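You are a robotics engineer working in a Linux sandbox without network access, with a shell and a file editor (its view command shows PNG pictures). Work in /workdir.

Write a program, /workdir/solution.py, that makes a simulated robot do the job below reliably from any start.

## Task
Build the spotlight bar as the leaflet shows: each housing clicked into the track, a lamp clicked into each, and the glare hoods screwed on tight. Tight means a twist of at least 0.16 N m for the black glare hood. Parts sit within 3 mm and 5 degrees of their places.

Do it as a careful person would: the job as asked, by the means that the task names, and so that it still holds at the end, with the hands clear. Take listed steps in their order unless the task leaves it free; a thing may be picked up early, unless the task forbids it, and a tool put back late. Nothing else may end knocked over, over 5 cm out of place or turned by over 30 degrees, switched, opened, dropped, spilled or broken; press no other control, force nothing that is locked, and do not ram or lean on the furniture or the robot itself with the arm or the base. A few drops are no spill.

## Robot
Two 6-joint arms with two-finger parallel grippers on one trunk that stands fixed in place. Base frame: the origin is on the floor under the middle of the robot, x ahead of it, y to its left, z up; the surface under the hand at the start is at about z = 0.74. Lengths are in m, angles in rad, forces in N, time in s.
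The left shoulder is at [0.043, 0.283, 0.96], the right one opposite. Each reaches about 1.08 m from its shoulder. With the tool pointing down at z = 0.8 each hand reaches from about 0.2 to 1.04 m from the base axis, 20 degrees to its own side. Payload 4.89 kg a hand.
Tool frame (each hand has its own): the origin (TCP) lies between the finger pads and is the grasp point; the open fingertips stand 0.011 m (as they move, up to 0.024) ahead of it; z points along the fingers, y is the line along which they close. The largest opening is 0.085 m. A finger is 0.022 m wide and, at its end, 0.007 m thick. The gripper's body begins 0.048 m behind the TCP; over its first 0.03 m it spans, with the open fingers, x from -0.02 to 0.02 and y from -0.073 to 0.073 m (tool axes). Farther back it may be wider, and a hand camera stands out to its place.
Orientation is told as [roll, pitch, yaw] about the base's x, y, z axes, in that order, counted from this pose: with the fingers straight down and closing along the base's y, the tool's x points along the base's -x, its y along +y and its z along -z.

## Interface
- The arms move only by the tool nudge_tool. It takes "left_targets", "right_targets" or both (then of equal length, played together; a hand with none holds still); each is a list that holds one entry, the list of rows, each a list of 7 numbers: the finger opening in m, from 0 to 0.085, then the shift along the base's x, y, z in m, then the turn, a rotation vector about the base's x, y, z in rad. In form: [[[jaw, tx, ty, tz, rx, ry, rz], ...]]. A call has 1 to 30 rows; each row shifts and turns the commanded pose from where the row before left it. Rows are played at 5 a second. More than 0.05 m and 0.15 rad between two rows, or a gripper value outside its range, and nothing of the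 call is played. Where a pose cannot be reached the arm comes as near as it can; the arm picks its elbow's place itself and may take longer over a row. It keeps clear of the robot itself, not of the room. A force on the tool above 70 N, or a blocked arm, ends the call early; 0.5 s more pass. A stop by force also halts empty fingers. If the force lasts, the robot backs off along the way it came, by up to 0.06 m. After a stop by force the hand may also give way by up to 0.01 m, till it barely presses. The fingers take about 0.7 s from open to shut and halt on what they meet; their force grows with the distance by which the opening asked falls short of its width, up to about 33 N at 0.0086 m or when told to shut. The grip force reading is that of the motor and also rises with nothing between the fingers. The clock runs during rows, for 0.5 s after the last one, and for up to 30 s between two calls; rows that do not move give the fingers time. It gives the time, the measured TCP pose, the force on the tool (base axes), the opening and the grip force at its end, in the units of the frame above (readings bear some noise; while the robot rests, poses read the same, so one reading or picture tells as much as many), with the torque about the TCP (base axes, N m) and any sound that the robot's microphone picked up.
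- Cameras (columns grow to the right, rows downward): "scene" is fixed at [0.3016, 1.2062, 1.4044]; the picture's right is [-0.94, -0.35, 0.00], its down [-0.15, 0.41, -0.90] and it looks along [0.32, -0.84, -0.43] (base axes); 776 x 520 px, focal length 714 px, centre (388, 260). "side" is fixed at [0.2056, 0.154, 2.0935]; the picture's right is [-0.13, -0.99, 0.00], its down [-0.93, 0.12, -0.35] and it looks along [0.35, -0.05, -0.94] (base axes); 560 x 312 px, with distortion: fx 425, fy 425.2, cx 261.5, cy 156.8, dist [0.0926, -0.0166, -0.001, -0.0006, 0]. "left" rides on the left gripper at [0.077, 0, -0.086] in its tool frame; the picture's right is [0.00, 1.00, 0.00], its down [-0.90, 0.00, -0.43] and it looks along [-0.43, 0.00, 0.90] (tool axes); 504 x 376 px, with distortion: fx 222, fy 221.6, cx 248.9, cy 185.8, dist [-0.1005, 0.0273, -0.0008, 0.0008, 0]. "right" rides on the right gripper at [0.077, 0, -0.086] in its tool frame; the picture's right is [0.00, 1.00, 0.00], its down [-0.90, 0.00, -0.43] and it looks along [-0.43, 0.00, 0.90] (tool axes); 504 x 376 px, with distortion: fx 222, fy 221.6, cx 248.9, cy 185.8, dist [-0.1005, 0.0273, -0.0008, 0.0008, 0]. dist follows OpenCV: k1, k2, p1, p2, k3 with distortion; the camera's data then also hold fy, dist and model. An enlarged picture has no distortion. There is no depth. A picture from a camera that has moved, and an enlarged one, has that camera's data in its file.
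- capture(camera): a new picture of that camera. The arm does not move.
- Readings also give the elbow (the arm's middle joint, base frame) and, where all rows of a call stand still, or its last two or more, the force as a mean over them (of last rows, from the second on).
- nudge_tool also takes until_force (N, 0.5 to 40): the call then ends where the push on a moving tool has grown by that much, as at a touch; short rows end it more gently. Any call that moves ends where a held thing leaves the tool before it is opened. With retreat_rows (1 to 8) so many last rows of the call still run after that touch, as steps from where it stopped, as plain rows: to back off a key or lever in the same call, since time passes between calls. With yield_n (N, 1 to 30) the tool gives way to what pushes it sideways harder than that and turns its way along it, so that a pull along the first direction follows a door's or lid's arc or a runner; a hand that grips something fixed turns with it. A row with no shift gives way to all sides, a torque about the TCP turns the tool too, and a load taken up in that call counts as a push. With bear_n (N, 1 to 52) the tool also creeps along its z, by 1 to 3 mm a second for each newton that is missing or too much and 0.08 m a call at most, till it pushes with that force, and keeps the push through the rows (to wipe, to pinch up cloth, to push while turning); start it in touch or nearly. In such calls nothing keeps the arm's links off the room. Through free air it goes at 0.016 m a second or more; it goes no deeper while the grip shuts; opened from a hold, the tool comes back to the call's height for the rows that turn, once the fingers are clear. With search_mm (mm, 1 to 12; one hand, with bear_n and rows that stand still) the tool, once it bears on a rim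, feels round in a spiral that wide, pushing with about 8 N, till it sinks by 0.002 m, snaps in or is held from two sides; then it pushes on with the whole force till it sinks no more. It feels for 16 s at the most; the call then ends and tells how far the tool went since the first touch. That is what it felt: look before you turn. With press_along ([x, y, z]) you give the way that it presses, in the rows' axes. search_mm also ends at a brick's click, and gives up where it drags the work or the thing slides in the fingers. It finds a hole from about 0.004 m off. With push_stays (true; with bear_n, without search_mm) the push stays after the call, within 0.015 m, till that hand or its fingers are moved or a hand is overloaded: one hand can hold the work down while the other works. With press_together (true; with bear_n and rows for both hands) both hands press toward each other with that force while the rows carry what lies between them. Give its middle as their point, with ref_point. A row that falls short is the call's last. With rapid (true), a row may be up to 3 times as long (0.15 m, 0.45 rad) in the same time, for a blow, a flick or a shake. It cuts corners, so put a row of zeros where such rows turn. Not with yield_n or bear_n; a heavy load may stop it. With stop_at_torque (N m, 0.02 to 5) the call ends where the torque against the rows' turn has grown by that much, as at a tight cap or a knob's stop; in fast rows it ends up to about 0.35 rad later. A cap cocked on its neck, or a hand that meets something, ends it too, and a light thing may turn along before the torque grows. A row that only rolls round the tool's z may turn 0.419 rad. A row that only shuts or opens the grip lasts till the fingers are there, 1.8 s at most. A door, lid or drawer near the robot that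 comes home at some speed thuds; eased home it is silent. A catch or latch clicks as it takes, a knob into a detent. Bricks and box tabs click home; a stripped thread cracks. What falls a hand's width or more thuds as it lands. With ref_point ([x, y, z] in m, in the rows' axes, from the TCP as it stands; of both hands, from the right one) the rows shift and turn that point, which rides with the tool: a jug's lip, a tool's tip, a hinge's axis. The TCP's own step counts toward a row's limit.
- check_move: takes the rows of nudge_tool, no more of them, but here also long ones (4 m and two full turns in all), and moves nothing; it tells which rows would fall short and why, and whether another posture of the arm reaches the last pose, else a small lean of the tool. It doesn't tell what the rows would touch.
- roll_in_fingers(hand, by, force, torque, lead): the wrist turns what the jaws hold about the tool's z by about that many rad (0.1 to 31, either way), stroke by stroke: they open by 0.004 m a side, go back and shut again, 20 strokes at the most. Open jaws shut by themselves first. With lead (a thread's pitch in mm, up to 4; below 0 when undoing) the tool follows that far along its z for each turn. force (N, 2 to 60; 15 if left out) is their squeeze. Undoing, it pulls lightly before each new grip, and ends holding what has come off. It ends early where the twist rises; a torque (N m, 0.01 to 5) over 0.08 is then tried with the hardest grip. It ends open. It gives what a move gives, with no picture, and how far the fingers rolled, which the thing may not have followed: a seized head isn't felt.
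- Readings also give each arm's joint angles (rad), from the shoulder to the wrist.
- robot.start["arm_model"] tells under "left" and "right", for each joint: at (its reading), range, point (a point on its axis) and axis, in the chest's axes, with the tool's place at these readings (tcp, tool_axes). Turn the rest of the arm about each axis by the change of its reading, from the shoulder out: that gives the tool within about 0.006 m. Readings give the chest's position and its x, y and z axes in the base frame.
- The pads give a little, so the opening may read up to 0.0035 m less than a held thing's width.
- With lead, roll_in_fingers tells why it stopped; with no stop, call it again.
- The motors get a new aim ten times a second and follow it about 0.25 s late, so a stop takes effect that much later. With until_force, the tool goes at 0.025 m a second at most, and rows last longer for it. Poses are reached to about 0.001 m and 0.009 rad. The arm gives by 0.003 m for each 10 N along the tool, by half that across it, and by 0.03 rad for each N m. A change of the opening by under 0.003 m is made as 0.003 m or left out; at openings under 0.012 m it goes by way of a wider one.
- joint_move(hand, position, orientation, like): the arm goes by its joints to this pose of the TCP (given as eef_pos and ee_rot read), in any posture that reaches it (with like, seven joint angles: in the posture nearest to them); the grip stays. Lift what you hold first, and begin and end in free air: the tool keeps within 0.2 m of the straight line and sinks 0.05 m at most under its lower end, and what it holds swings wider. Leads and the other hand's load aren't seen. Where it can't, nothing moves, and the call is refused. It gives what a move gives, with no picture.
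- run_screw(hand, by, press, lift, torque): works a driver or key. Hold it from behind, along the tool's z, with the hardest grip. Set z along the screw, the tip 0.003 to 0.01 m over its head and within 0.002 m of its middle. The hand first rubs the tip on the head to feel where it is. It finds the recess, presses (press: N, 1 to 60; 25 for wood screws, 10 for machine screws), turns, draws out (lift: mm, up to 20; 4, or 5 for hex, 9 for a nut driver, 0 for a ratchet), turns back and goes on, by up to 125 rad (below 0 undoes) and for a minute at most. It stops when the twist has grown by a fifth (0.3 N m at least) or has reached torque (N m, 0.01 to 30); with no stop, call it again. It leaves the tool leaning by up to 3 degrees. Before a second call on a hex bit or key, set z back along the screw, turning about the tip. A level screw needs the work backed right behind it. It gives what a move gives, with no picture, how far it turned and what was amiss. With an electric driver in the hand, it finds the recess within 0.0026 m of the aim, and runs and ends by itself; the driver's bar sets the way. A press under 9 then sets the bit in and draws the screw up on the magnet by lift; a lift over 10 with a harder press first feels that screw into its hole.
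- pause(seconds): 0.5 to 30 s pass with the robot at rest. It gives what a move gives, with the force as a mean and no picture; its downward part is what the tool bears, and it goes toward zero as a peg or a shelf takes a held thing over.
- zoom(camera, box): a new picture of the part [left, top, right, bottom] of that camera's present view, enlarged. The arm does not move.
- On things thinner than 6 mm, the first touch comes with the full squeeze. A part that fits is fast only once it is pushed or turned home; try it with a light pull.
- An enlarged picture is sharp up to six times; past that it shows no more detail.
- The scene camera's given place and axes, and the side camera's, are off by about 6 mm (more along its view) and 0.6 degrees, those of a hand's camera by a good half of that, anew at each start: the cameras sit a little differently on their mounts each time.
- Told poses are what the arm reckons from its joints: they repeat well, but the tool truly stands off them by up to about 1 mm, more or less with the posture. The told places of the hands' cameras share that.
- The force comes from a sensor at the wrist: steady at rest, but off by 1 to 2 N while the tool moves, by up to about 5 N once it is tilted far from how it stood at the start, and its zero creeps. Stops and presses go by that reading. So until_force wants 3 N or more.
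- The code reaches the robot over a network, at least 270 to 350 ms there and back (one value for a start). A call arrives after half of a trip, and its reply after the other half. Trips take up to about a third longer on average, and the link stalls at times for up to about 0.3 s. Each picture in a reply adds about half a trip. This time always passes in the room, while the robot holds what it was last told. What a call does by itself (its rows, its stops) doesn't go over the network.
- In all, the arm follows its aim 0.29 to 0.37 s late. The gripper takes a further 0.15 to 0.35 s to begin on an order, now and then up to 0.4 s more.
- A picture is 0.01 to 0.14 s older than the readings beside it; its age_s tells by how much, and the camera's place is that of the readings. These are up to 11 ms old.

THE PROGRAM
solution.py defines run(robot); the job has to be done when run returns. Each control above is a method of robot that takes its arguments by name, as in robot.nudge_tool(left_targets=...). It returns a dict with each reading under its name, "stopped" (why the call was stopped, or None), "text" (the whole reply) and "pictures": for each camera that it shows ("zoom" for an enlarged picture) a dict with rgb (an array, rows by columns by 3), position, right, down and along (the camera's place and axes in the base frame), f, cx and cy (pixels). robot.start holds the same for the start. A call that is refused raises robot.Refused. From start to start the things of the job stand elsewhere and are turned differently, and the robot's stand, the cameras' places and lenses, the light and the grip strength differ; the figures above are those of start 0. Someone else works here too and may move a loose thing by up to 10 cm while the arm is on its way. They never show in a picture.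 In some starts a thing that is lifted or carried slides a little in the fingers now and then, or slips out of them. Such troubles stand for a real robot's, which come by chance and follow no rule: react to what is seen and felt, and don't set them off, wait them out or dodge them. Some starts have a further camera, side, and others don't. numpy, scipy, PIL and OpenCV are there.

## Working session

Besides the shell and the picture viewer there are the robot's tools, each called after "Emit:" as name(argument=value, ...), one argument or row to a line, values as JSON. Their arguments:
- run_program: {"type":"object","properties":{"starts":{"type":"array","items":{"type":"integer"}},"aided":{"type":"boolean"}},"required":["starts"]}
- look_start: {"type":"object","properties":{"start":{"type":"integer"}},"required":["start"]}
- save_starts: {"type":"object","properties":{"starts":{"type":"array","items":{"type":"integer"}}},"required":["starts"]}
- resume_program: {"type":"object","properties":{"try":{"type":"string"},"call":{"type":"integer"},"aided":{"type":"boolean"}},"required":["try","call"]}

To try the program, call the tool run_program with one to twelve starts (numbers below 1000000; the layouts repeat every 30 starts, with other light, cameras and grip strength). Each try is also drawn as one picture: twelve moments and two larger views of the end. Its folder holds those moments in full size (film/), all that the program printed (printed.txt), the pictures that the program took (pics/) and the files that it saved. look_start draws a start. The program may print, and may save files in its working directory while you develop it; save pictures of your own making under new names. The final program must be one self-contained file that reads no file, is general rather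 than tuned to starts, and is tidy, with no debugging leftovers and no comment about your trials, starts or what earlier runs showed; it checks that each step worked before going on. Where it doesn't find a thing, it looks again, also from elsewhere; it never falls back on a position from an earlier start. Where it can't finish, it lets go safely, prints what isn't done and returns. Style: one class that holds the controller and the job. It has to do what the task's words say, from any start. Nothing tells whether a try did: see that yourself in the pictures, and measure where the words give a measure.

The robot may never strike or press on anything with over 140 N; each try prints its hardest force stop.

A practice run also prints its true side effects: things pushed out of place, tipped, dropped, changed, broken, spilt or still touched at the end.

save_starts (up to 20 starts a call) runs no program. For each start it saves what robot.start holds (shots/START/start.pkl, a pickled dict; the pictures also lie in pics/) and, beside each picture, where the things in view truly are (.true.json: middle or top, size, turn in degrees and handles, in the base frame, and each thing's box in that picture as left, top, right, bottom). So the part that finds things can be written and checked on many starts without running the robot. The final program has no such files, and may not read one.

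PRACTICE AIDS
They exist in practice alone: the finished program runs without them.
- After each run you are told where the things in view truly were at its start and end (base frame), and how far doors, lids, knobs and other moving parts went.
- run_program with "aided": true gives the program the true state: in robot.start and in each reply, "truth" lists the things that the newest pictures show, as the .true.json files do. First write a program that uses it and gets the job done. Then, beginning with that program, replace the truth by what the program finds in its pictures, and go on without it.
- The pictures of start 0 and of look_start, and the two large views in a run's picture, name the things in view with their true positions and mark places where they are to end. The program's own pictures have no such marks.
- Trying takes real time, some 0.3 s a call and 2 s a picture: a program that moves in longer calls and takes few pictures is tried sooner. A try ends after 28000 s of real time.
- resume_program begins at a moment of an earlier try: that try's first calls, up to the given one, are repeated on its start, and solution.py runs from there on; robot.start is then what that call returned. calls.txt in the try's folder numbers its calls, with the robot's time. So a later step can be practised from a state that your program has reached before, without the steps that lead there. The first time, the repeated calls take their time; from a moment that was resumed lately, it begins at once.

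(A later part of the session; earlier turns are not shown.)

Emit:
run_program(
  starts=[808,811,813,815,817,819,822,824,826,828,830,835],
)

```text
start 808: the program ran to its end; ended at 699 s after 243 calls; force stops 0; side effects: none; picture: runs/038_start808/film.png
truly, at the start (base frame, m): white lighting track middle [0.646, 0.091, 0.753], turned -85.0 degrees; white spot housing middle [0.513, 0.411, 0.762], turned -67.0 degrees; white spot housing middle [0.468, 0.224, 0.762], turned 155.0 degrees; white spot housing middle [0.802, 0.489, 0.762], turned 31.0 degrees; reflector lamp middle [0.53, -0.206, 0.782], turned -91.0 degrees; reflector lamp middle [0.598, -0.208, 0.782], turned -91.0 degrees; reflector lamp middle [0.666, -0.209, 0.782], turned -91.0 degrees; black glare hood middle [0.773, 0.144, 0.762], turned -56.0 degrees; black glare hood middle [0.774, 0.001, 0.762], turned -139.0 degrees; black glare hood middle [0.502, -0.022, 0.762], turned 76.0 degrees; wooden lamp block middle [0.598, -0.208, 0.757], turned -91.0 degrees; leaflet middle [0.936, 0.082, 0.873], turned -94.0 degrees
truly, at the end (base frame, m): white lighting track middle [0.644, 0.09, 0.753], turned -84.0 degrees; white spot housing middle [0.632, 0.215, 0.8], turned -84.0 degrees; white spot housing middle [0.644, 0.09, 0.8], turned 96.0 degrees; white spot housing middle [0.657, -0.034, 0.8], turned -84.0 degrees; reflector lamp middle [0.53, -0.206, 0.782], turned -91.0 degrees; reflector lamp middle [0.598, -0.208, 0.782], turned -91.0 degrees; reflector lamp middle [0.666, -0.209, 0.782], turned -91.0 degrees; black glare hood middle [0.773, 0.14, 0.762], turned -50.0 degrees; black glare hood middle [0.774, 0.001, 0.762], turned -139.0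 degrees; black glare hood middle [0.492, -0.02, 0.762], turned 76.0 degrees
fast 3 calls 243 real 1352 | DROP housing 46 [0.594 0.199 0.831] | the housing!. | [66] fallen housing [0.5492 0.0909 0.7633] tilt 74 False False 0.94 any | DROP housing 74 [0.585 0.129 0.833] | the housing!. | [95] fallen housing [0.5393 0.0055 0.7639] tilt 73 False False 0.95 any | DROP housing 103 [0.717 0.332 0.841] | the housing!. | [124] fallen housing [0.7078 0.1953 0.7627] tilt 90 False False 0.9 any | DROP housing 132 [0.63  0.063 0.835] | the housing!. | [153] fallen housing [0.5101 0.1563 0.7628] tilt 88 False False 0.85 any | [179] SET DOWN | [200] PUSH FREE housing [0.5397 0.0055 0.764 ] ('left', array([0.  , 0.06, 0.  ])) | no housing could be taken. | [224] fallen housing [0.5388 0.0603 0.7641] tilt 74 False False 0.94 any | Not done: 3 of the 3 lamps not clicked in. | Not done: 3 of the 3 hoods not screwed on.

start 811: the program ran to its end; ended at 649 s after 223 calls; force stops 0; side effects: none; picture: runs/038_start811/film.png
truly, at the start (base frame, m): white lighting track middle [0.72, -0.079, 0.753], turned -85.0 degrees; white spot housing middle [0.592, 0.081, 0.762], turned 35.0 degrees; white spot housing middle [0.927, 0.185, 0.762], turned 21.0 degrees; white spot housing middle [0.807, 0.337, 0.762], turned 135.0 degrees; reflector lamp middle [0.524, -0.401, 0.782], turned -66.0 degrees; reflector lamp middle [0.586, -0.374, 0.782], turned -66.0 degrees; reflector lamp middle [0.648, -0.346, 0.782], turned -66.0 degrees; black glare hood middle [0.834, -0.057, 0.762], turned -160.0 degrees; black glare hood middle [0.56, -0.106, 0.762], turned 98.0 degrees; black glare hood middle [0.502, -0.218, 0.762], turned 14.0 degrees; wooden lamp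 block middle [0.586, -0.374, 0.757], turned -66.0 degrees; leaflet middle [0.986, -0.105, 0.873], turned -89.0 degrees
truly, at the end (base frame, m): white lighting track middle [0.719, -0.079, 0.753], turned -85.0 degrees; white spot housing middle [0.709, 0.045, 0.8], turned 95.0 degrees; white spot housing middle [0.73, -0.204, 0.8], turned 95.0 degrees; white spot housing middle [0.719, -0.079, 0.8], turned -86.0 degrees; reflector lamp middle [0.524, -0.401, 0.782], turned -66.0 degrees; reflector lamp middle [0.586, -0.374, 0.782], turned -66.0 degrees; reflector lamp middle [0.648, -0.346, 0.782], turned -66.0 degrees; black glare hood middle [0.855, -0.147, 0.762], turned 133.0 degrees; black glare hood middle [0.56, -0.106, 0.762], turned 98.0 degrees; black glare hood middle [0.502, -0.218, 0.762], turned 14.0 degrees; wooden lamp block middle [0.586, -0.374, 0.757], turned -66.0 degrees
fast 3 calls 223 real 1260 | DROP housing 61 [0.717 0.075 0.904] | the housing!. | [81] fallen housing [ 0.8555 -0.0434  0.7625] tilt 87 False False 0.86 any | [81] fallen hood [ 0.8327 -0.0965  0.7627] tilt 0 False False 0.86 any | [88] SET DOWN | DROP housing 90 [0.81  0.17  0.833] | the housing!. | [111] fallen housing [0.7871 0.2194 0.7632] tilt 90 False False 0.87 any | DROP housing 119 [ 0.738 -0.023  0.898] | the housing!. | [139] fallen housing [ 0.8325 -0.0815  0.7887] tilt 72 False False 0.85 any | [139] fallen hood [ 0.8549 -0.1468  0.7627] tilt 0 False False 0.93 any | [146] SET DOWN | DROP housing 147 [0.521 0.091 0.836] | the housing!. | [168] fallen housing [0.5924 0.0873 0.7626] tilt 90 False False 0.96 any | [174] SET DOWN | [202] SET DOWN | Not done: 3 of the 3 lamps not clicked in. | Not done: 3 of the 3 hoods not screwed on.

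start 813: the program ran to its end; ended at 887 s after 301 calls; force stops 0; side effects: none; picture: runs/038_start813/film.png
truly, at the start (base frame, m): white lighting track middle [0.518, -0.156, 0.753], turned 180.0 degrees; white spot housing middle [0.724, 0.122, 0.762], turned 64.0 degrees; white spot housing middle [0.653, 0.299, 0.762], turned 59.0 degrees; white spot housing middle [0.51, 0.189, 0.762], turned -6.0 degrees; reflector lamp middle [0.688, -0.353, 0.782], turned -55.0 degrees; reflector lamp middle [0.743, -0.314, 0.782], turned -55.0 degrees; reflector lamp middle [0.799, -0.275, 0.782], turned -55.0 degrees; black glare hood middle [0.56, -0.044, 0.762], turned 132.0 degrees; black glare hood middle [0.572, -0.4, 0.762], turned -9.0 degrees; black glare hood middle [0.676, -0.026, 0.762], turned 154.0 degrees; wooden lamp block middle [0.743, -0.314, 0.757], turned -55.0 degrees
truly, at the end (base frame, m): white lighting track middle [0.518, -0.156, 0.753], turned 180.0 degrees; white spot housing middle [0.393, -0.156, 0.8], turned -1.0 degrees; white spot housing middle [0.518, -0.156, 0.8], turned 180.0 degrees; white spot housing middle [0.643, -0.156, 0.8], turned -180.0 degrees; reflector lamp middle [0.688, -0.353, 0.782], turned -55.0 degrees; reflector lamp middle [0.743, -0.314, 0.782], turned -55.0 degrees; reflector lamp middle [0.799, -0.275, 0.782], turned -55.0 degrees; black glare hood middle [0.597, -0.059, 0.762], turned 118.0 degrees; black glare hood middle [0.572, -0.4, 0.762], turned -9.0 degrees; black glare hood middle [0.676, -0.026, 0.762], turned 154.0 degrees
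fast 3 calls 301 real 1758 | DROP housing 46 [0.487 0.098 0.834] | the housing!. | [67] fallen housing [0.6011 0.1235 0.7622] tilt 90 False False 0.94 any | DROP housing 76 [ 0.518 -0.157  0.834] | the housing!. | [138] fallen housing [ 0.4947 -0.2176  0.7619] tilt 91 False False 0.84 any | DROP housing 146 [0.461 0.    0.833] | the housing!. | [167] fallen housing [0.5785 0.0007 0.7705] tilt 101 False False 0.95 any | [167] fallen hood [ 0.5955 -0.0603  0.7618] tilt 0 False False 0.91 any | DROP housing 175 [ 0.413 -0.154  0.831] | the housing!. | [195] fallen housing [ 0.3933 -0.1561  0.8082] tilt 20 False False 0.91 any | [232] SET DOWN | the housing isn't where it was. | [258] fallen housing [0.5145 0.029  0.7635] tilt 74 False False 0.96 any | the housing!. | [284] fallen housing [0.5288 0.0413 0.7619] tilt 89 False False 0.85 any | Not done: 3 of the 3 lamps not clicked in. | Not done: 3 of the 3 hoods not screwed on.

start 815: the program ran to its end; ended at 773 s after 264 calls; force stops 0; side effects: none; picture: runs/038_start815/film.png
truly, at the start (base frame, m): white lighting track middle [0.673, -0.051, 0.753], turned -88.0 degrees; white spot housing middle [0.389, 0.265, 0.762], turned 176.0 degrees; white spot housing middle [0.733, 0.246, 0.762], turned 118.0 degrees; white spot housing middle [0.817, 0.101, 0.762], turned 138.0 degrees; reflector lamp middle [0.557, -0.323, 0.782], turned -97.0 degrees; reflector lamp middle [0.624, -0.332, 0.782], turned -97.0 degrees; reflector lamp middle [0.692, -0.34, 0.782], turned -97.0 degrees; black glare hood middle [0.552, 0.208, 0.762], turned -62.0 degrees; black glare hood middle [0.506, -0.074, 0.762], turned 101.0 degrees; black glare hood middle [0.778, -0.014, 0.762], turned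 -47.0 degrees; wooden lamp block middle [0.624, -0.332, 0.757], turned -97.0 degrees
truly, at the end (base frame, m): white lighting track middle [0.674, -0.051, 0.753], turned -88.0 degrees; white spot housing middle [0.674, -0.051, 0.8], turned 92.0 degrees; white spot housing middle [0.669, 0.074, 0.8], turned 92.0 degrees; white spot housing middle [0.679, -0.176, 0.8], turned 92.0 degrees; reflector lamp middle [0.557, -0.323, 0.782], turned -97.0 degrees; reflector lamp middle [0.624, -0.332, 0.782], turned -97.0 degrees; reflector lamp middle [0.692, -0.34, 0.782], turned -97.0 degrees; black glare hood middle [0.552, 0.208, 0.762], turned -62.0 degrees; black glare hood middle [0.506, -0.074, 0.762], turned 101.0 degrees; black glare hood middle [0.794, 0.003, 0.762], turned -43.0 degrees
fast 3 calls 264 real 1986 | DROP housing 46 [0.664 0.12  0.828] | the housing!. | [66] fallen housing [0.7488 0.1556 0.7638] tilt 89 False False 0.92 any | DROP housing 74 [ 0.672 -0.052  0.837] | the housing!. | [94] fallen housing [ 0.71   -0.0506  0.771 ] tilt 102 False False 0.95 any | [94] fallen hood [0.7936 0.0033 0.7632] tilt 0 False False 0.96 any | DROP housing 102 [0.669 0.075 0.834] | the housing!. | [122] fallen housing [0.6779 0.0681 0.8145] tilt 14 False False 0.93 any | DROP housing 129 [ 0.675 -0.105  0.836] | the housing!. | [192] fallen housing [ 0.7322 -0.1522  0.7646] tilt 90 False False 0.78 any | [215] SET DOWN | [241] SET DOWN | Not done: 3 of the 3 lamps not clicked in. | Not done: 3 of the 3 hoods not screwed on.

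start 817: the program ran to its end; ended at 1165 s after 483 calls; force stops 0; side effects: none; picture: runs/038_start817/film.png
truly, at the start (base frame, m): white lighting track middle [0.657, -0.144, 0.753], turned -2.0 degrees; white spot housing middle [0.845, -0.005, 0.762], turned -146.0 degrees; white spot housing middle [0.776, 0.111, 0.762], turned 91.0 degrees; white spot housing middle [0.868, 0.256, 0.762], turned -116.0 degrees; reflector lamp middle [0.763, -0.316, 0.782], turned -84.0 degrees; reflector lamp middle [0.831, -0.308, 0.782], turned -84.0 degrees; reflector lamp middle [0.898, -0.301, 0.782], turned -84.0 degrees; black glare hood middle [0.577, 0.145, 0.762], turned 74.0 degrees; black glare hood middle [0.581, -0.007, 0.762], turned 11.0 degrees; black glare hood middle [0.715, 0.008, 0.762], turned -130.0 degrees
truly, at the end (base frame, m): white lighting track middle [0.658, -0.144, 0.753], turned -2.0 degrees; white spot housing middle [0.533, -0.14, 0.8], turned -2.0 degrees; white spot housing middle [0.616, 0.002, 0.763], turned 90.0 degrees; white spot housing middle [0.667, -0.144, 0.807], turned 178.0 degrees; reflector lamp middle [0.763, -0.316, 0.782], turned -84.0 degrees; reflector lamp middle [0.831, -0.308, 0.782], turned -84.0 degrees; reflector lamp middle [0.898, -0.301, 0.782], turned -84.0 degrees; black glare hood middle [0.577, 0.145, 0.762], turned 74.0 degrees; black glare hood middle [0.54, 0.004, 0.762], turned 13.0 degrees; black glare hood middle [0.71, -0.005, 0.762], turned -125.0 degrees; wooden lamp block middle [0.831, -0.308, 0.757], turned -84.0 degrees; leaflet middle [1.063, 0.045, 0.873], turned -89.0 degrees
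fast 1 calls 483 real 2239 | the fingers met something on their way to the housing. | [62] fallen housing [0.846  0.2252 0.7621] tilt 90 False False 0.92 any | DROP housing 72 [ 0.569 -0.054  0.831] | the housing!. | [92] fallen housing [ 0.6429 -0.0805  0.7621] tilt 87 False False 0.92 any | [115] SET DOWN | DROP housing 116 [0.724 0.104 0.832] | the housing!. | [137] fallen housing [0.7653 0.1189 0.7632] tilt 74 False False 0.94 any | DROP housing 145 [0.671 0.011 0.837] | the housing!. | [166] fallen hood [0.5396 0.0042 0.7621] tilt 0 False False 0.88 any | [208] fallen housing [0.6153 0.0024 0.7621] tilt 90 False False 0.87 any | the housing isn't where it was. | [271] fallen housing [ 0.6369 -0.0814  0.7658] tilt 75 False False 0.69 any | DROP housing 278 [ 0.656 -0.143  0.835] | the housing!. | [299] fallen housing [ 0.6664 -0.1439  0.807 ] tilt 16 False False 0.96 any | the hand met something. | the track isn't to be seen. | the track isn't to be seen. | the track isn't to be seen.

start 819: the program ran to its end; ended at 778 s after 258 calls; force stops 0; side effects: none; picture: runs/038_start819/film.png
truly, at the start (base frame, m): white lighting track middle [0.729, -0.053, 0.753], turned -111.0 degrees; white spot housing middle [0.528, 0.202, 0.762], turned 169.0 degrees; white spot housing middle [0.63, 0.328, 0.762], turned -109.0 degrees; white spot housing middle [0.47, 0.072, 0.762], turned -5.0 degrees; reflector lamp middle [0.608, -0.325, 0.782], turned -105.0 degrees; reflector lamp middle [0.673, -0.342, 0.782], turned -105.0 degrees; reflector lamp middle [0.739, -0.36, 0.782], turned -105.0 degrees; black glare hood middle [0.566, -0.139, 0.762], turned 84.0 degrees; black glare hood middle [0.489, -0.079, 0.762], turned -40.0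 degrees; black glare hood middle [0.432, -0.201, 0.762], turned -55.0 degrees; wooden lamp block middle [0.673, -0.342, 0.757], turned -105.0 degrees
truly, at the end (base frame, m): white lighting track middle [0.729, -0.054, 0.753], turned -110.0 degrees; white spot housing middle [0.773, 0.064, 0.8], turned -111.0 degrees; white spot housing middle [0.685, -0.171, 0.8], turned 69.0 degrees; white spot housing middle [0.729, -0.054, 0.8], turned 70.0 degrees; reflector lamp middle [0.608, -0.325, 0.782], turned -105.0 degrees; reflector lamp middle [0.673, -0.342, 0.782], turned -105.0 degrees; reflector lamp middle [0.739, -0.36, 0.782], turned -105.0 degrees; black glare hood middle [0.566, -0.139, 0.762], turned 84.0 degrees; black glare hood middle [0.489, -0.079, 0.762], turned -40.0 degrees; black glare hood middle [0.432, -0.201, 0.762], turned -55.0 degrees
fast 3 calls 258 real 1615 | DROP housing 46 [0.773 0.063 0.836] | the housing!. | [66] fallen housing [0.8409 0.1762 0.7681] tilt 99 False False 0.88 any | the housing isn't where it was. | [87] fallen housing [0.5103 0.2791 0.7642] tilt 73 False False 0.91 any | DROP housing 95 [0.631 0.036 0.83 ] | the housing!. | [115] fallen housing [ 0.6408 -0.057   0.7691] tilt 101 False False 0.99 any | [155] SET DOWN | the housing isn't where it was. | [182] fallen housing [0.6005 0.0216 0.7696] tilt 101 False False 0.92 any | DROP housing 191 [0.772 0.062 0.836] | the housing!. | [211] fallen housing [0.7993 0.1369 0.7832] tilt 122 False False 0.9 any | [218] SET DOWN | DROP housing 219 [0.6   0.003 0.844] | the housing!. | [240] fallen housing [0.5454 0.106  0.7626] tilt 91 False False 0.85 any | Not done: 3 of the 3 lamps not clicked in. | Not done: 3 of the 3 hoods not screwed on.

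start 822: the program ran to its end; ended at 786 s after 286 calls; force stops 0; side effects: none; picture: runs/038_start822/film.png
truly, at the start (base frame, m): white lighting track middle [0.76, -0.05, 0.753], turned -89.0 degrees; white spot housing middle [0.48, 0.033, 0.762], turned -18.0 degrees; white spot housing middle [0.875, 0.116, 0.762], turned 174.0 degrees; white spot housing middle [0.533, 0.265, 0.762], turned -152.0 degrees; reflector lamp middle [0.721, -0.354, 0.782], turned -93.0 degrees; reflector lamp middle [0.789, -0.357, 0.782], turned -93.0 degrees; reflector lamp middle [0.857, -0.36, 0.782], turned -93.0 degrees; black glare hood middle [0.719, 0.25, 0.762], turned 11.0 degrees; black glare hood middle [0.841, 0.255, 0.762], turned 141.0 degrees; black glare hood middle [0.63, -0.156, 0.762], turned 123.0 degrees; wooden lamp block middle [0.789, -0.357, 0.757], turned -93.0 degrees
truly, at the end (base frame, m): white lighting track middle [0.761, -0.05, 0.753], turned -89.0 degrees; white spot housing middle [0.759, 0.075, 0.8], turned 91.0 degrees; white spot housing middle [0.762, -0.175, 0.8], turned -90.0 degrees; white spot housing middle [0.761, -0.05, 0.8], turned 91.0 degrees; reflector lamp middle [0.721, -0.354, 0.782], turned -93.0 degrees; reflector lamp middle [0.789, -0.357, 0.782], turned -93.0 degrees; reflector lamp middle [0.857, -0.36, 0.782], turned -93.0 degrees; black glare hood middle [0.719, 0.25, 0.762], turned 11.0 degrees; black glare hood middle [0.841, 0.255, 0.762], turned 141.0 degrees; black glare hood middle [0.63, -0.156, 0.762], turned 123.0 degrees
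fast 3 calls 286 real 1549 | DROP housing 47 [0.725 0.083 0.833] | the housing!. | [67] fallen housing [ 0.6496 -0.0401  0.7628] tilt 89 False False 0.94 any | DROP housing 75 [ 0.699 -0.001  0.834] | the housing!. | [95] fallen housing [0.6942 0.1461 0.764 ] tilt 91 False False 0.91 any | the housing!. | [121] fallen housing [0.8566 0.086  0.7628] tilt 89 False False 0.87 any | DROP housing 131 [0.763 0.07  0.834] | the housing!. | [151] fallen housing [ 0.7583 -0.0361  0.7944] tilt 106 False False 0.99 any | the housing!. | [177] fallen housing [0.6531 0.0579 0.7715] tilt 102 False False 0.85 any | the housing!. | [202] fallen housing [ 0.7018 -0.0459  0.7628] tilt 89 False False 0.85 any | [236] PUSH FREE housing [ 0.7018 -0.0452  0.7628] ('left', array([-0.023 ,  0.0554,  0.    ])) | no housing could be taken. | [259] fallen housing [0.6925 0.0032 0.7628] tilt 83 False False 0.86 any | Not done: 3 of the 3 lamps not clicked in. | Not done: 3 of the 3 hoods not screwed on.

start 824: the program ran to its end; ended at 1044 s after 375 calls; force stops 0; side effects: none; picture: runs/038_start824/film.png
truly, at the start (base frame, m): white lighting track middle [0.826, 0.091, 0.753], turned -94.0 degrees; white spot housing middle [0.49, 0.148, 0.762], turned 27.0 degrees; white spot housing middle [0.7, 0.281, 0.762], turned -179.0 degrees; white spot housing middle [0.701, 0.155, 0.762], turned 8.0 degrees; reflector lamp middle [0.668, -0.25, 0.782], turned -114.0 degrees; reflector lamp middle [0.73, -0.278, 0.782], turned -114.0 degrees; reflector lamp middle [0.792, -0.306, 0.782], turned -114.0 degrees; black glare hood middle [0.442, 0.313, 0.762], turned 4.0 degrees; black glare hood middle [0.407, -0.046, 0.762], turned 158.0 degrees; black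 glare hood middle [0.686, -0.037, 0.762], turned 38.0 degrees; wooden lamp block middle [0.73, -0.278, 0.757], turned -114.0 degrees
truly, at the end (base frame, m): white lighting track middle [0.826, 0.091, 0.753], turned -93.0 degrees; white spot housing middle [0.834, 0.216, 0.8], turned 87.0 degrees; white spot housing middle [0.819, -0.034, 0.8], turned 87.0 degrees; white spot housing middle [0.826, 0.091, 0.8], turned -93.0 degrees; reflector lamp middle [0.668, -0.25, 0.782], turned -114.0 degrees; reflector lamp middle [0.73, -0.278, 0.782], turned -114.0 degrees; reflector lamp middle [0.792, -0.306, 0.782], turned -114.0 degrees; black glare hood middle [0.442, 0.313, 0.762], turned 4.0 degrees; black glare hood middle [0.407, -0.046, 0.762], turned 158.0 degrees; black glare hood middle [0.683, -0.06, 0.762], turned 38.0 degrees
fast 3 calls 375 real 2154 | the housing isn't where it was. | [76] fallen housing [0.6183 0.0968 0.7629] tilt 89 False False 0.97 any | DROP housing 84 [0.749 0.141 0.86 ] | the housing!. | [104] fallen housing [0.7508 0.2904 0.7626] tilt 91 False False 0.89 any | DROP housing 112 [0.818 0.099 0.891] | the housing!. | [174] fallen housing [0.905  0.1629 0.7659] tilt 80 False False 0.84 any | DROP housing 182 [0.697 0.078 0.836] | the housing!. | [203] fallen housing [0.7907 0.0819 0.7855] tilt 79 False False 0.9 any | [210] SET DOWN | the housing isn't where it was. | [234] fallen housing [0.6503 0.0953 0.7709] tilt 101 False False 1.0 any | DROP housing 242 [0.681 0.053 0.849] | the housing!. | [263] fallen housing [ 0.5553 -0.014   0.7626] tilt 90 False False 0.96 any | [263] fallen hood [ 0.6826 -0.0611  0.7625] tilt 0 False False 1.0 any | [279] PUSH FREE housing [0.9042 0.1627 0.766 ] ('left', array([0.  , 0.06, 0.  ])) | no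 housing could be taken. | [344] fallen housing [0.9048 0.1867 0.7654] tilt 81 False False 0.83 any | [351] SET DOWN | Not done: 3 of the 3 lamps not clicked in. | Not done: 3 of the 3 hoods not screwed on.

start 826: the program ran to its end; ended at 1290 s after 476 calls; force stops 0; side effects: none; picture: runs/038_start826/film.png
truly, at the start (base frame, m): white lighting track middle [0.718, 0.048, 0.753], turned 89.0 degrees; white spot housing middle [0.722, 0.357, 0.762], turned 8.0 degrees; white spot housing middle [0.589, 0.371, 0.762], turned 15.0 degrees; white spot housing middle [0.564, 0.105, 0.762], turned 141.0 degrees; reflector lamp middle [0.589, -0.316, 0.782], turned -93.0 degrees; reflector lamp middle [0.657, -0.32, 0.782], turned -93.0 degrees; reflector lamp middle [0.725, -0.325, 0.782], turned -93.0 degrees; black glare hood middle [0.454, -0.075, 0.762], turned 90.0 degrees; black glare hood middle [0.81, 0.094, 0.762], turned -72.0 degrees; black glare hood middle [0.871, -0.236, 0.762], turned -61.0 degrees; wooden lamp block middle [0.657, -0.32, 0.757], turned -93.0 degrees
truly, at the end (base frame, m): 
fast 2 calls 476 real 2214 | the housing isn't where it was. | [59] fallen housing [0.575  0.044  0.7639] tilt 74 False False 0.9 any | DROP housing 66 [ 0.716 -0.075  0.836] | the housing!. | [87] fallen housing [ 0.7237 -0.1985  0.7923] tilt 180 False False 1.0 any | DROP housing 95 [0.718 0.175 0.837] | the housing!. | [115] fallen housing [0.7483 0.172  0.7698] tilt 99 False False 0.95 any | DROP housing 125 [0.703 0.257 0.84 ] | the housing!. | [146] fallen housing [0.8423 0.2888 0.7635] tilt 74 False False 0.9 any | the fingers met something on their way to the housing. | the fingers met something on their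 way to the housing. | the housing isn't where it was. | [229] fallen housing [ 0.724  -0.1986  0.7923] tilt 180 False False 1.0 any | [236] SET DOWN | DROP housing 237 [0.521 0.048 0.833] | the housing!. | [258] fallen housing [ 0.5532 -0.0067  0.7645] tilt 73 False False 0.92 any | the fingers met something on their way to the housing. | the housing isn't where it was. | [319] fallen housing [ 0.7241 -0.1996  0.7923] tilt 180 False False 0.99 any | the fingers met something on their way to the housing. | the arm didn't get there. | the housing isn't where it was. | [383] fallen housing [ 0.7238 -0.1989  0.7923] tilt 180 False False 1.0 any | the fingers met something on their way to the housing. | the arm didn't get there. | the housing isn't where it was. | [448] fallen housing [ 0.7241 -0.1985  0.7923] tilt 180 False False 1.0 any | the fingers met something on their way to the housing. | the arm didn't get there. | Not done: 1 of the 3 housings not clicked in. | Not done: 3 of the 3 lamps not clicked in. | Not done: 3 of the 3 hoods not screwed on.

start 828: the program ran to its end; ended at 677 s after 240 calls; force stops 0; side effects: none; picture: runs/038_start828/film.png
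truly, at the start (base frame, m): white lighting track middle [0.731, 0.028, 0.753], turned -92.0 degrees; white spot housing middle [0.54, 0.381, 0.762], turned 132.0 degrees; white spot housing middle [0.774, 0.311, 0.762], turned -115.0 degrees; white spot housing middle [0.782, 0.451, 0.762], turned -144.0 degrees; reflector lamp middle [0.566, -0.243, 0.782], turned -102.0 degrees; reflector lamp middle [0.633, -0.257, 0.782], turned -102.0 degrees; reflector lamp middle [0.699, -0.272, 0.782], turned -102.0 degrees; black glare hood middle [0.497, -0.14, 0.762], turned -86.0 degrees; black glare hood middle [0.407, 0.109, 0.762], turned 124.0 degrees; black glare hood middle [0.827, -0.027, 0.762], turned -69.0 degrees; wooden lamp block middle [0.633, -0.257, 0.757], turned -102.0 degrees
truly, at the end (base frame, m): white lighting track middle [0.732, 0.028, 0.753], turned -92.0 degrees; white spot housing middle [0.732, 0.028, 0.8], turned -92.0 degrees; white spot housing middle [0.737, 0.153, 0.8], turned -92.0 degrees; white spot housing middle [0.727, -0.097, 0.8], turned 88.0 degrees; reflector lamp middle [0.566, -0.243, 0.782], turned -102.0 degrees; reflector lamp middle [0.633, -0.257, 0.782], turned -102.0 degrees; reflector lamp middle [0.699, -0.272, 0.782], turned -102.0 degrees; black glare hood middle [0.491, -0.146, 0.762], turned -83.0 degrees; black glare hood middle [0.407, 0.109, 0.762], turned 124.0 degrees; black glare hood middle [0.827, -0.027, 0.762], turned -69.0 degrees
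fast 3 calls 240 real 1502 | DROP housing 46 [0.613 0.235 0.832] | the housing!. | [67] fallen housing [0.6384 0.3639 0.7664] tilt 73 False False 0.94 any | DROP housing 96 [ 0.725 -0.095  0.77 ] | the housing!. | [117] fallen housing [ 0.7261 -0.0963  0.8013] tilt 0 True False 0.9 any | [117] PUSH IN 0 | DROP housing 132 [0.78  0.195 0.843] | the housing!. | [195] fallen housing [0.9262 0.3273 0.7694] tilt 97 False False 0.94 any | [202] SET DOWN | DROP housing 203 [0.587 0.102 0.886] | the housing!. | [223] fallen housing [ 0.5795 -0.1037  0.7625] tilt 90 False False 0.93 any | Not done: 3 of the 3 lamps not clicked in. | Not done: 3 of the 3 hoods not screwed on.

start 830: the program ran to its end; ended at 755 s after 263 calls; force stops 0; side effects: none; picture: runs/038_start830/film.png
truly, at the start (base frame, m): white lighting track middle [0.666, -0.109, 0.753], turned -91.0 degrees; white spot housing middle [0.498, -0.007, 0.762], turned 48.0 degrees; white spot housing middle [0.799, -0.155, 0.762], turned 108.0 degrees; white spot housing middle [0.785, 0.037, 0.762], turned -120.0 degrees; reflector lamp middle [0.7, -0.363, 0.782], turned -95.0 degrees; reflector lamp middle [0.768, -0.369, 0.782], turned -95.0 degrees; reflector lamp middle [0.835, -0.375, 0.782], turned -95.0 degrees; black glare hood middle [0.732, 0.148, 0.762], turned 108.0 degrees; black glare hood middle [0.542, 0.221, 0.762], turned 8.0 degrees; black glare hood middle [0.776, -0.272, 0.762], turned 169.0 degrees; wooden lamp block middle [0.768, -0.369, 0.757], turned -95.0 degrees; leaflet middle [0.959, -0.075, 0.873], turned -90.0 degrees
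truly, at the end (base frame, m): white lighting track middle [0.666, -0.109, 0.753], turned -91.0 degrees; white spot housing middle [0.666, -0.109, 0.8], turned -91.0 degrees; white spot housing middle [0.668, 0.016, 0.8], turned 89.0 degrees; white spot housing middle [0.664, -0.234, 0.8], turned 89.0 degrees; reflector lamp middle [0.7, -0.363, 0.782], turned -95.0 degrees; reflector lamp middle [0.768, -0.369, 0.782], turned -95.0 degrees; reflector lamp middle [0.835, -0.375, 0.782], turned -95.0 degrees; black glare hood middle [0.732, 0.148, 0.762], turned 108.0 degrees; black glare hood middle [0.542, 0.221, 0.762], turned 8.0 degrees; black glare hood middle [0.776, -0.272, 0.762], turned 169.0 degrees
fast 3 calls 263 real 1430 | DROP housing 46 [0.583 0.03  0.83 ] | the housing!. | [66] fallen housing [ 0.5633 -0.0856  0.7642] tilt 74 False False 0.93 any | DROP housing 74 [ 0.627 -0.082  0.828] | the housing!. | [94] fallen housing [ 0.5991 -0.0151  0.7622] tilt 90 False False 0.92 any | DROP housing 120 [ 0.638 -0.115  0.834] | the housing!. | [141] fallen housing [ 0.5729 -0.121   0.7636] tilt 75 False False 0.91 any | DROP housing 149 [ 0.643 -0.158  0.838] | the housing!. | [171] fallen housing [ 0.6124 -0.0823  0.7622] tilt 88 False False 0.87 any | [178] SET DOWN | the housing isn't where it was. | [219] fallen housing [ 0.523  -0.0221  0.7621] tilt 91 False False 0.93 any | the housing!. | [246] fallen housing [ 0.6012 -0.0972  0.7633] tilt 90 False False 0.86 any | Not done: 3 of the 3 lamps not clicked in. | Not done: 3 of the 3 hoods not screwed on.

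start 835: the program ran to its end; ended at 666 s after 232 calls; force stops 0; side effects: none; picture: runs/038_start835/film.png
truly, at the start (base frame, m): white lighting track middle [0.747, -0.034, 0.753], turned -89.0 degrees; white spot housing middle [0.572, 0.07, 0.762], turned 52.0 degrees; white spot housing middle [0.781, 0.245, 0.762], turned -88.0 degrees; white spot housing middle [0.875, 0.1, 0.762], turned 139.0 degrees; reflector lamp middle [0.761, -0.31, 0.782], turned -84.0 degrees; reflector lamp middle [0.829, -0.304, 0.782], turned -84.0 degrees; reflector lamp middle [0.896, -0.297, 0.782], turned -84.0 degrees; black glare hood middle [0.884, 0.24, 0.762], turned 118.0 degrees; black glare hood middle [0.651, -0.097, 0.762], turned -140.0 degrees; black glare hood middle [0.88, -0.104, 0.762], turned -107.0 degrees; wooden lamp block middle [0.829, -0.304, 0.757], turned -84.0 degrees
truly, at the end (base frame, m): white lighting track middle [0.745, -0.031, 0.753], turned -90.0 degrees; white spot housing middle [0.746, -0.156, 0.8], turned 90.0 degrees; white spot housing middle [0.745, -0.031, 0.8], turned 90.0 degrees; white spot housing middle [0.745, 0.094, 0.8], turned -90.0 degrees; reflector lamp middle [0.761, -0.31, 0.782], turned -84.0 degrees; reflector lamp middle [0.829, -0.304, 0.782], turned -84.0 degrees; reflector lamp middle [0.896, -0.297, 0.782], turned -84.0 degrees; black glare hood middle [0.884, 0.24, 0.762], turned 118.0 degrees; black glare hood middle [0.651, -0.097, 0.762], turned -140.0 degrees; black glare hood middle [0.88, -0.104, 0.762], turned -107.0 degrees
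fast 3 calls 232 real 1334 | DROP housing 46 [0.746 0.09  0.837] | the housing!. | [66] fallen housing [0.7444 0.0981 0.8081] tilt 9 False False 0.92 any | [107] SET DOWN | DROP housing 108 [0.702 0.039 0.853] | the housing!. | [129] fallen housing [0.7394 0.076  0.7813] tilt 57 False False 0.88 any | DROP housing 137 [0.715 0.077 0.821] | the housing!. | [158] fallen housing [0.7358 0.0804 0.7783] tilt 56 False False 0.89 any | DROP housing 165 [0.745 0.093 0.837] | the housing!. | [186] fallen housing [0.6626 0.0239 0.7632] tilt 90 False False 0.89 any | the housing!. | [211] fallen housing [0.657  0.0043 0.7633] tilt 90 False False 0.94 any | Not done: 3 of the 3 lamps not clicked in. | Not done: 3 of the 3 hoods not screwed on.
```

```bash
cd /workdir; cat mk.sh; wc -l src/*.py; ls runs | tail -30; cat tmp/sab.py
```

```text
#!/bin/sh
# mk.sh [tail-files]: build solution.py from src (plus the development harness and tails)
cd /workdir
if [ -n "$1" ]; then cat src/*.py tmp/devlib.py "$@" > solution.py; else cat src/*.py > solution.py; fi
python3 -m py_compile solution.py
  136 src/a_head.py
  249 src/b_parts.py
  323 src/c_motion.py
  162 src/d_vision.py
  314 src/e_find.py
  167 src/f_plan.py
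  462 src/g_job.py
 1813 total
035_start738
035_start739
035_start740
035_start741
035_start742
035_start743
037_start744
037_start745
037_start746
037_start747
037_start748
037_start749
037_start750
037_start751
037_start752
037_start753
037_start754
037_start755
038_start808
038_start811
038_start813
038_start815
038_start817
038_start819
038_start822
038_start824
038_start826
038_start828
038_start830
038_start835


class Sab(Dev):
    """drops parts on purpose"""
    def pick(s, thing, *a):
        s.fuse = None
        r = super().pick(thing, *a)
        if r and s.quota[thing.kind] > 0 and s.rng.random() < 0.75:
            s.fuse = s.rng.choice(FUSES)
        return r

    def next_step(s):
        return len(s.fast) < UPTO and super().next_step()

    def note_trouble(s, t):
        super().note_trouble(t); s.tr = getattr(s, 'tr', []) + [str(t)]
        if 'slipped' not in str(t) and s.tr[-3:] == [str(t)] * 3: raise SystemError('loop')

    def play(s, hand, steps, **o):
        th = s.held[hand]
        if th and getattr(s, 'fuse', None) is not None:
            s.fuse -= 1
            if s.fuse < 0:
                s.fuse = None; s.quota[th.kind] -= 1
                if 'bear_n' not in o: super().play(hand, steps[:s.rng.integers(len(steps) // 3, int(len(steps) * LATE) + 1) + 1], **o)
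                print('DROP', th.kind, s.robot.n, (s.tool(hand) @ th.in_hand)[:3, 3].round(3))
                j = s.jaw[hand]; z = [0.0] * 6
                s.note(s.robot.nudge_tool(**{hand + '_targets': [[[2 * th.shape.radius + 0.004] + z] * 4]}))
                s.note(s.robot.nudge_tool(**{hand + '_targets': [[[2 * th.shape.radius + 0.004, 0, 0, 0.02, 0, 0, 0]] * 2]}))
                s.jaw[hand] = 2 * th.shape.radius + 0.012
                return super().play(hand, np.zeros((1, 6)))
        return super().play(hand, steps, **o)


def run(robot):
    import io, contextlib
    buf = io.StringIO(); t0 = time.time()
    S = Sab(Tap(robot)); S.rng = np.random.default_rng(int(robot.start['pictures']['left']['rgb'].sum())); S.quota = dict(QUOTA)
    try:
        with contextlib.redirect_stdout(buf), contextlib.suppress(SystemError): S.work()
    finally:
        open('log.txt', 'w').write(buf.getvalue())
        L = buf.getvalue().splitlines()
        print('fast', len(S.fast), 'calls', S.robot.n, 'real', round(time.time() - t0), '|', ' | '.join(l.replace('Looking again, since ', '').replace(' has slipped out of the fingers', '!') for l in L if not l.startswith('[') or 'PUSH' in l or 'DOWN' in l or 'fallen' in l))


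QUOTA = {'housing': 4, 'lamp': 0, 'hood': 0}; UPTO = 3; FUSES = [0, 0, 0, 0, 0, 1]; LATE = 0.97
```

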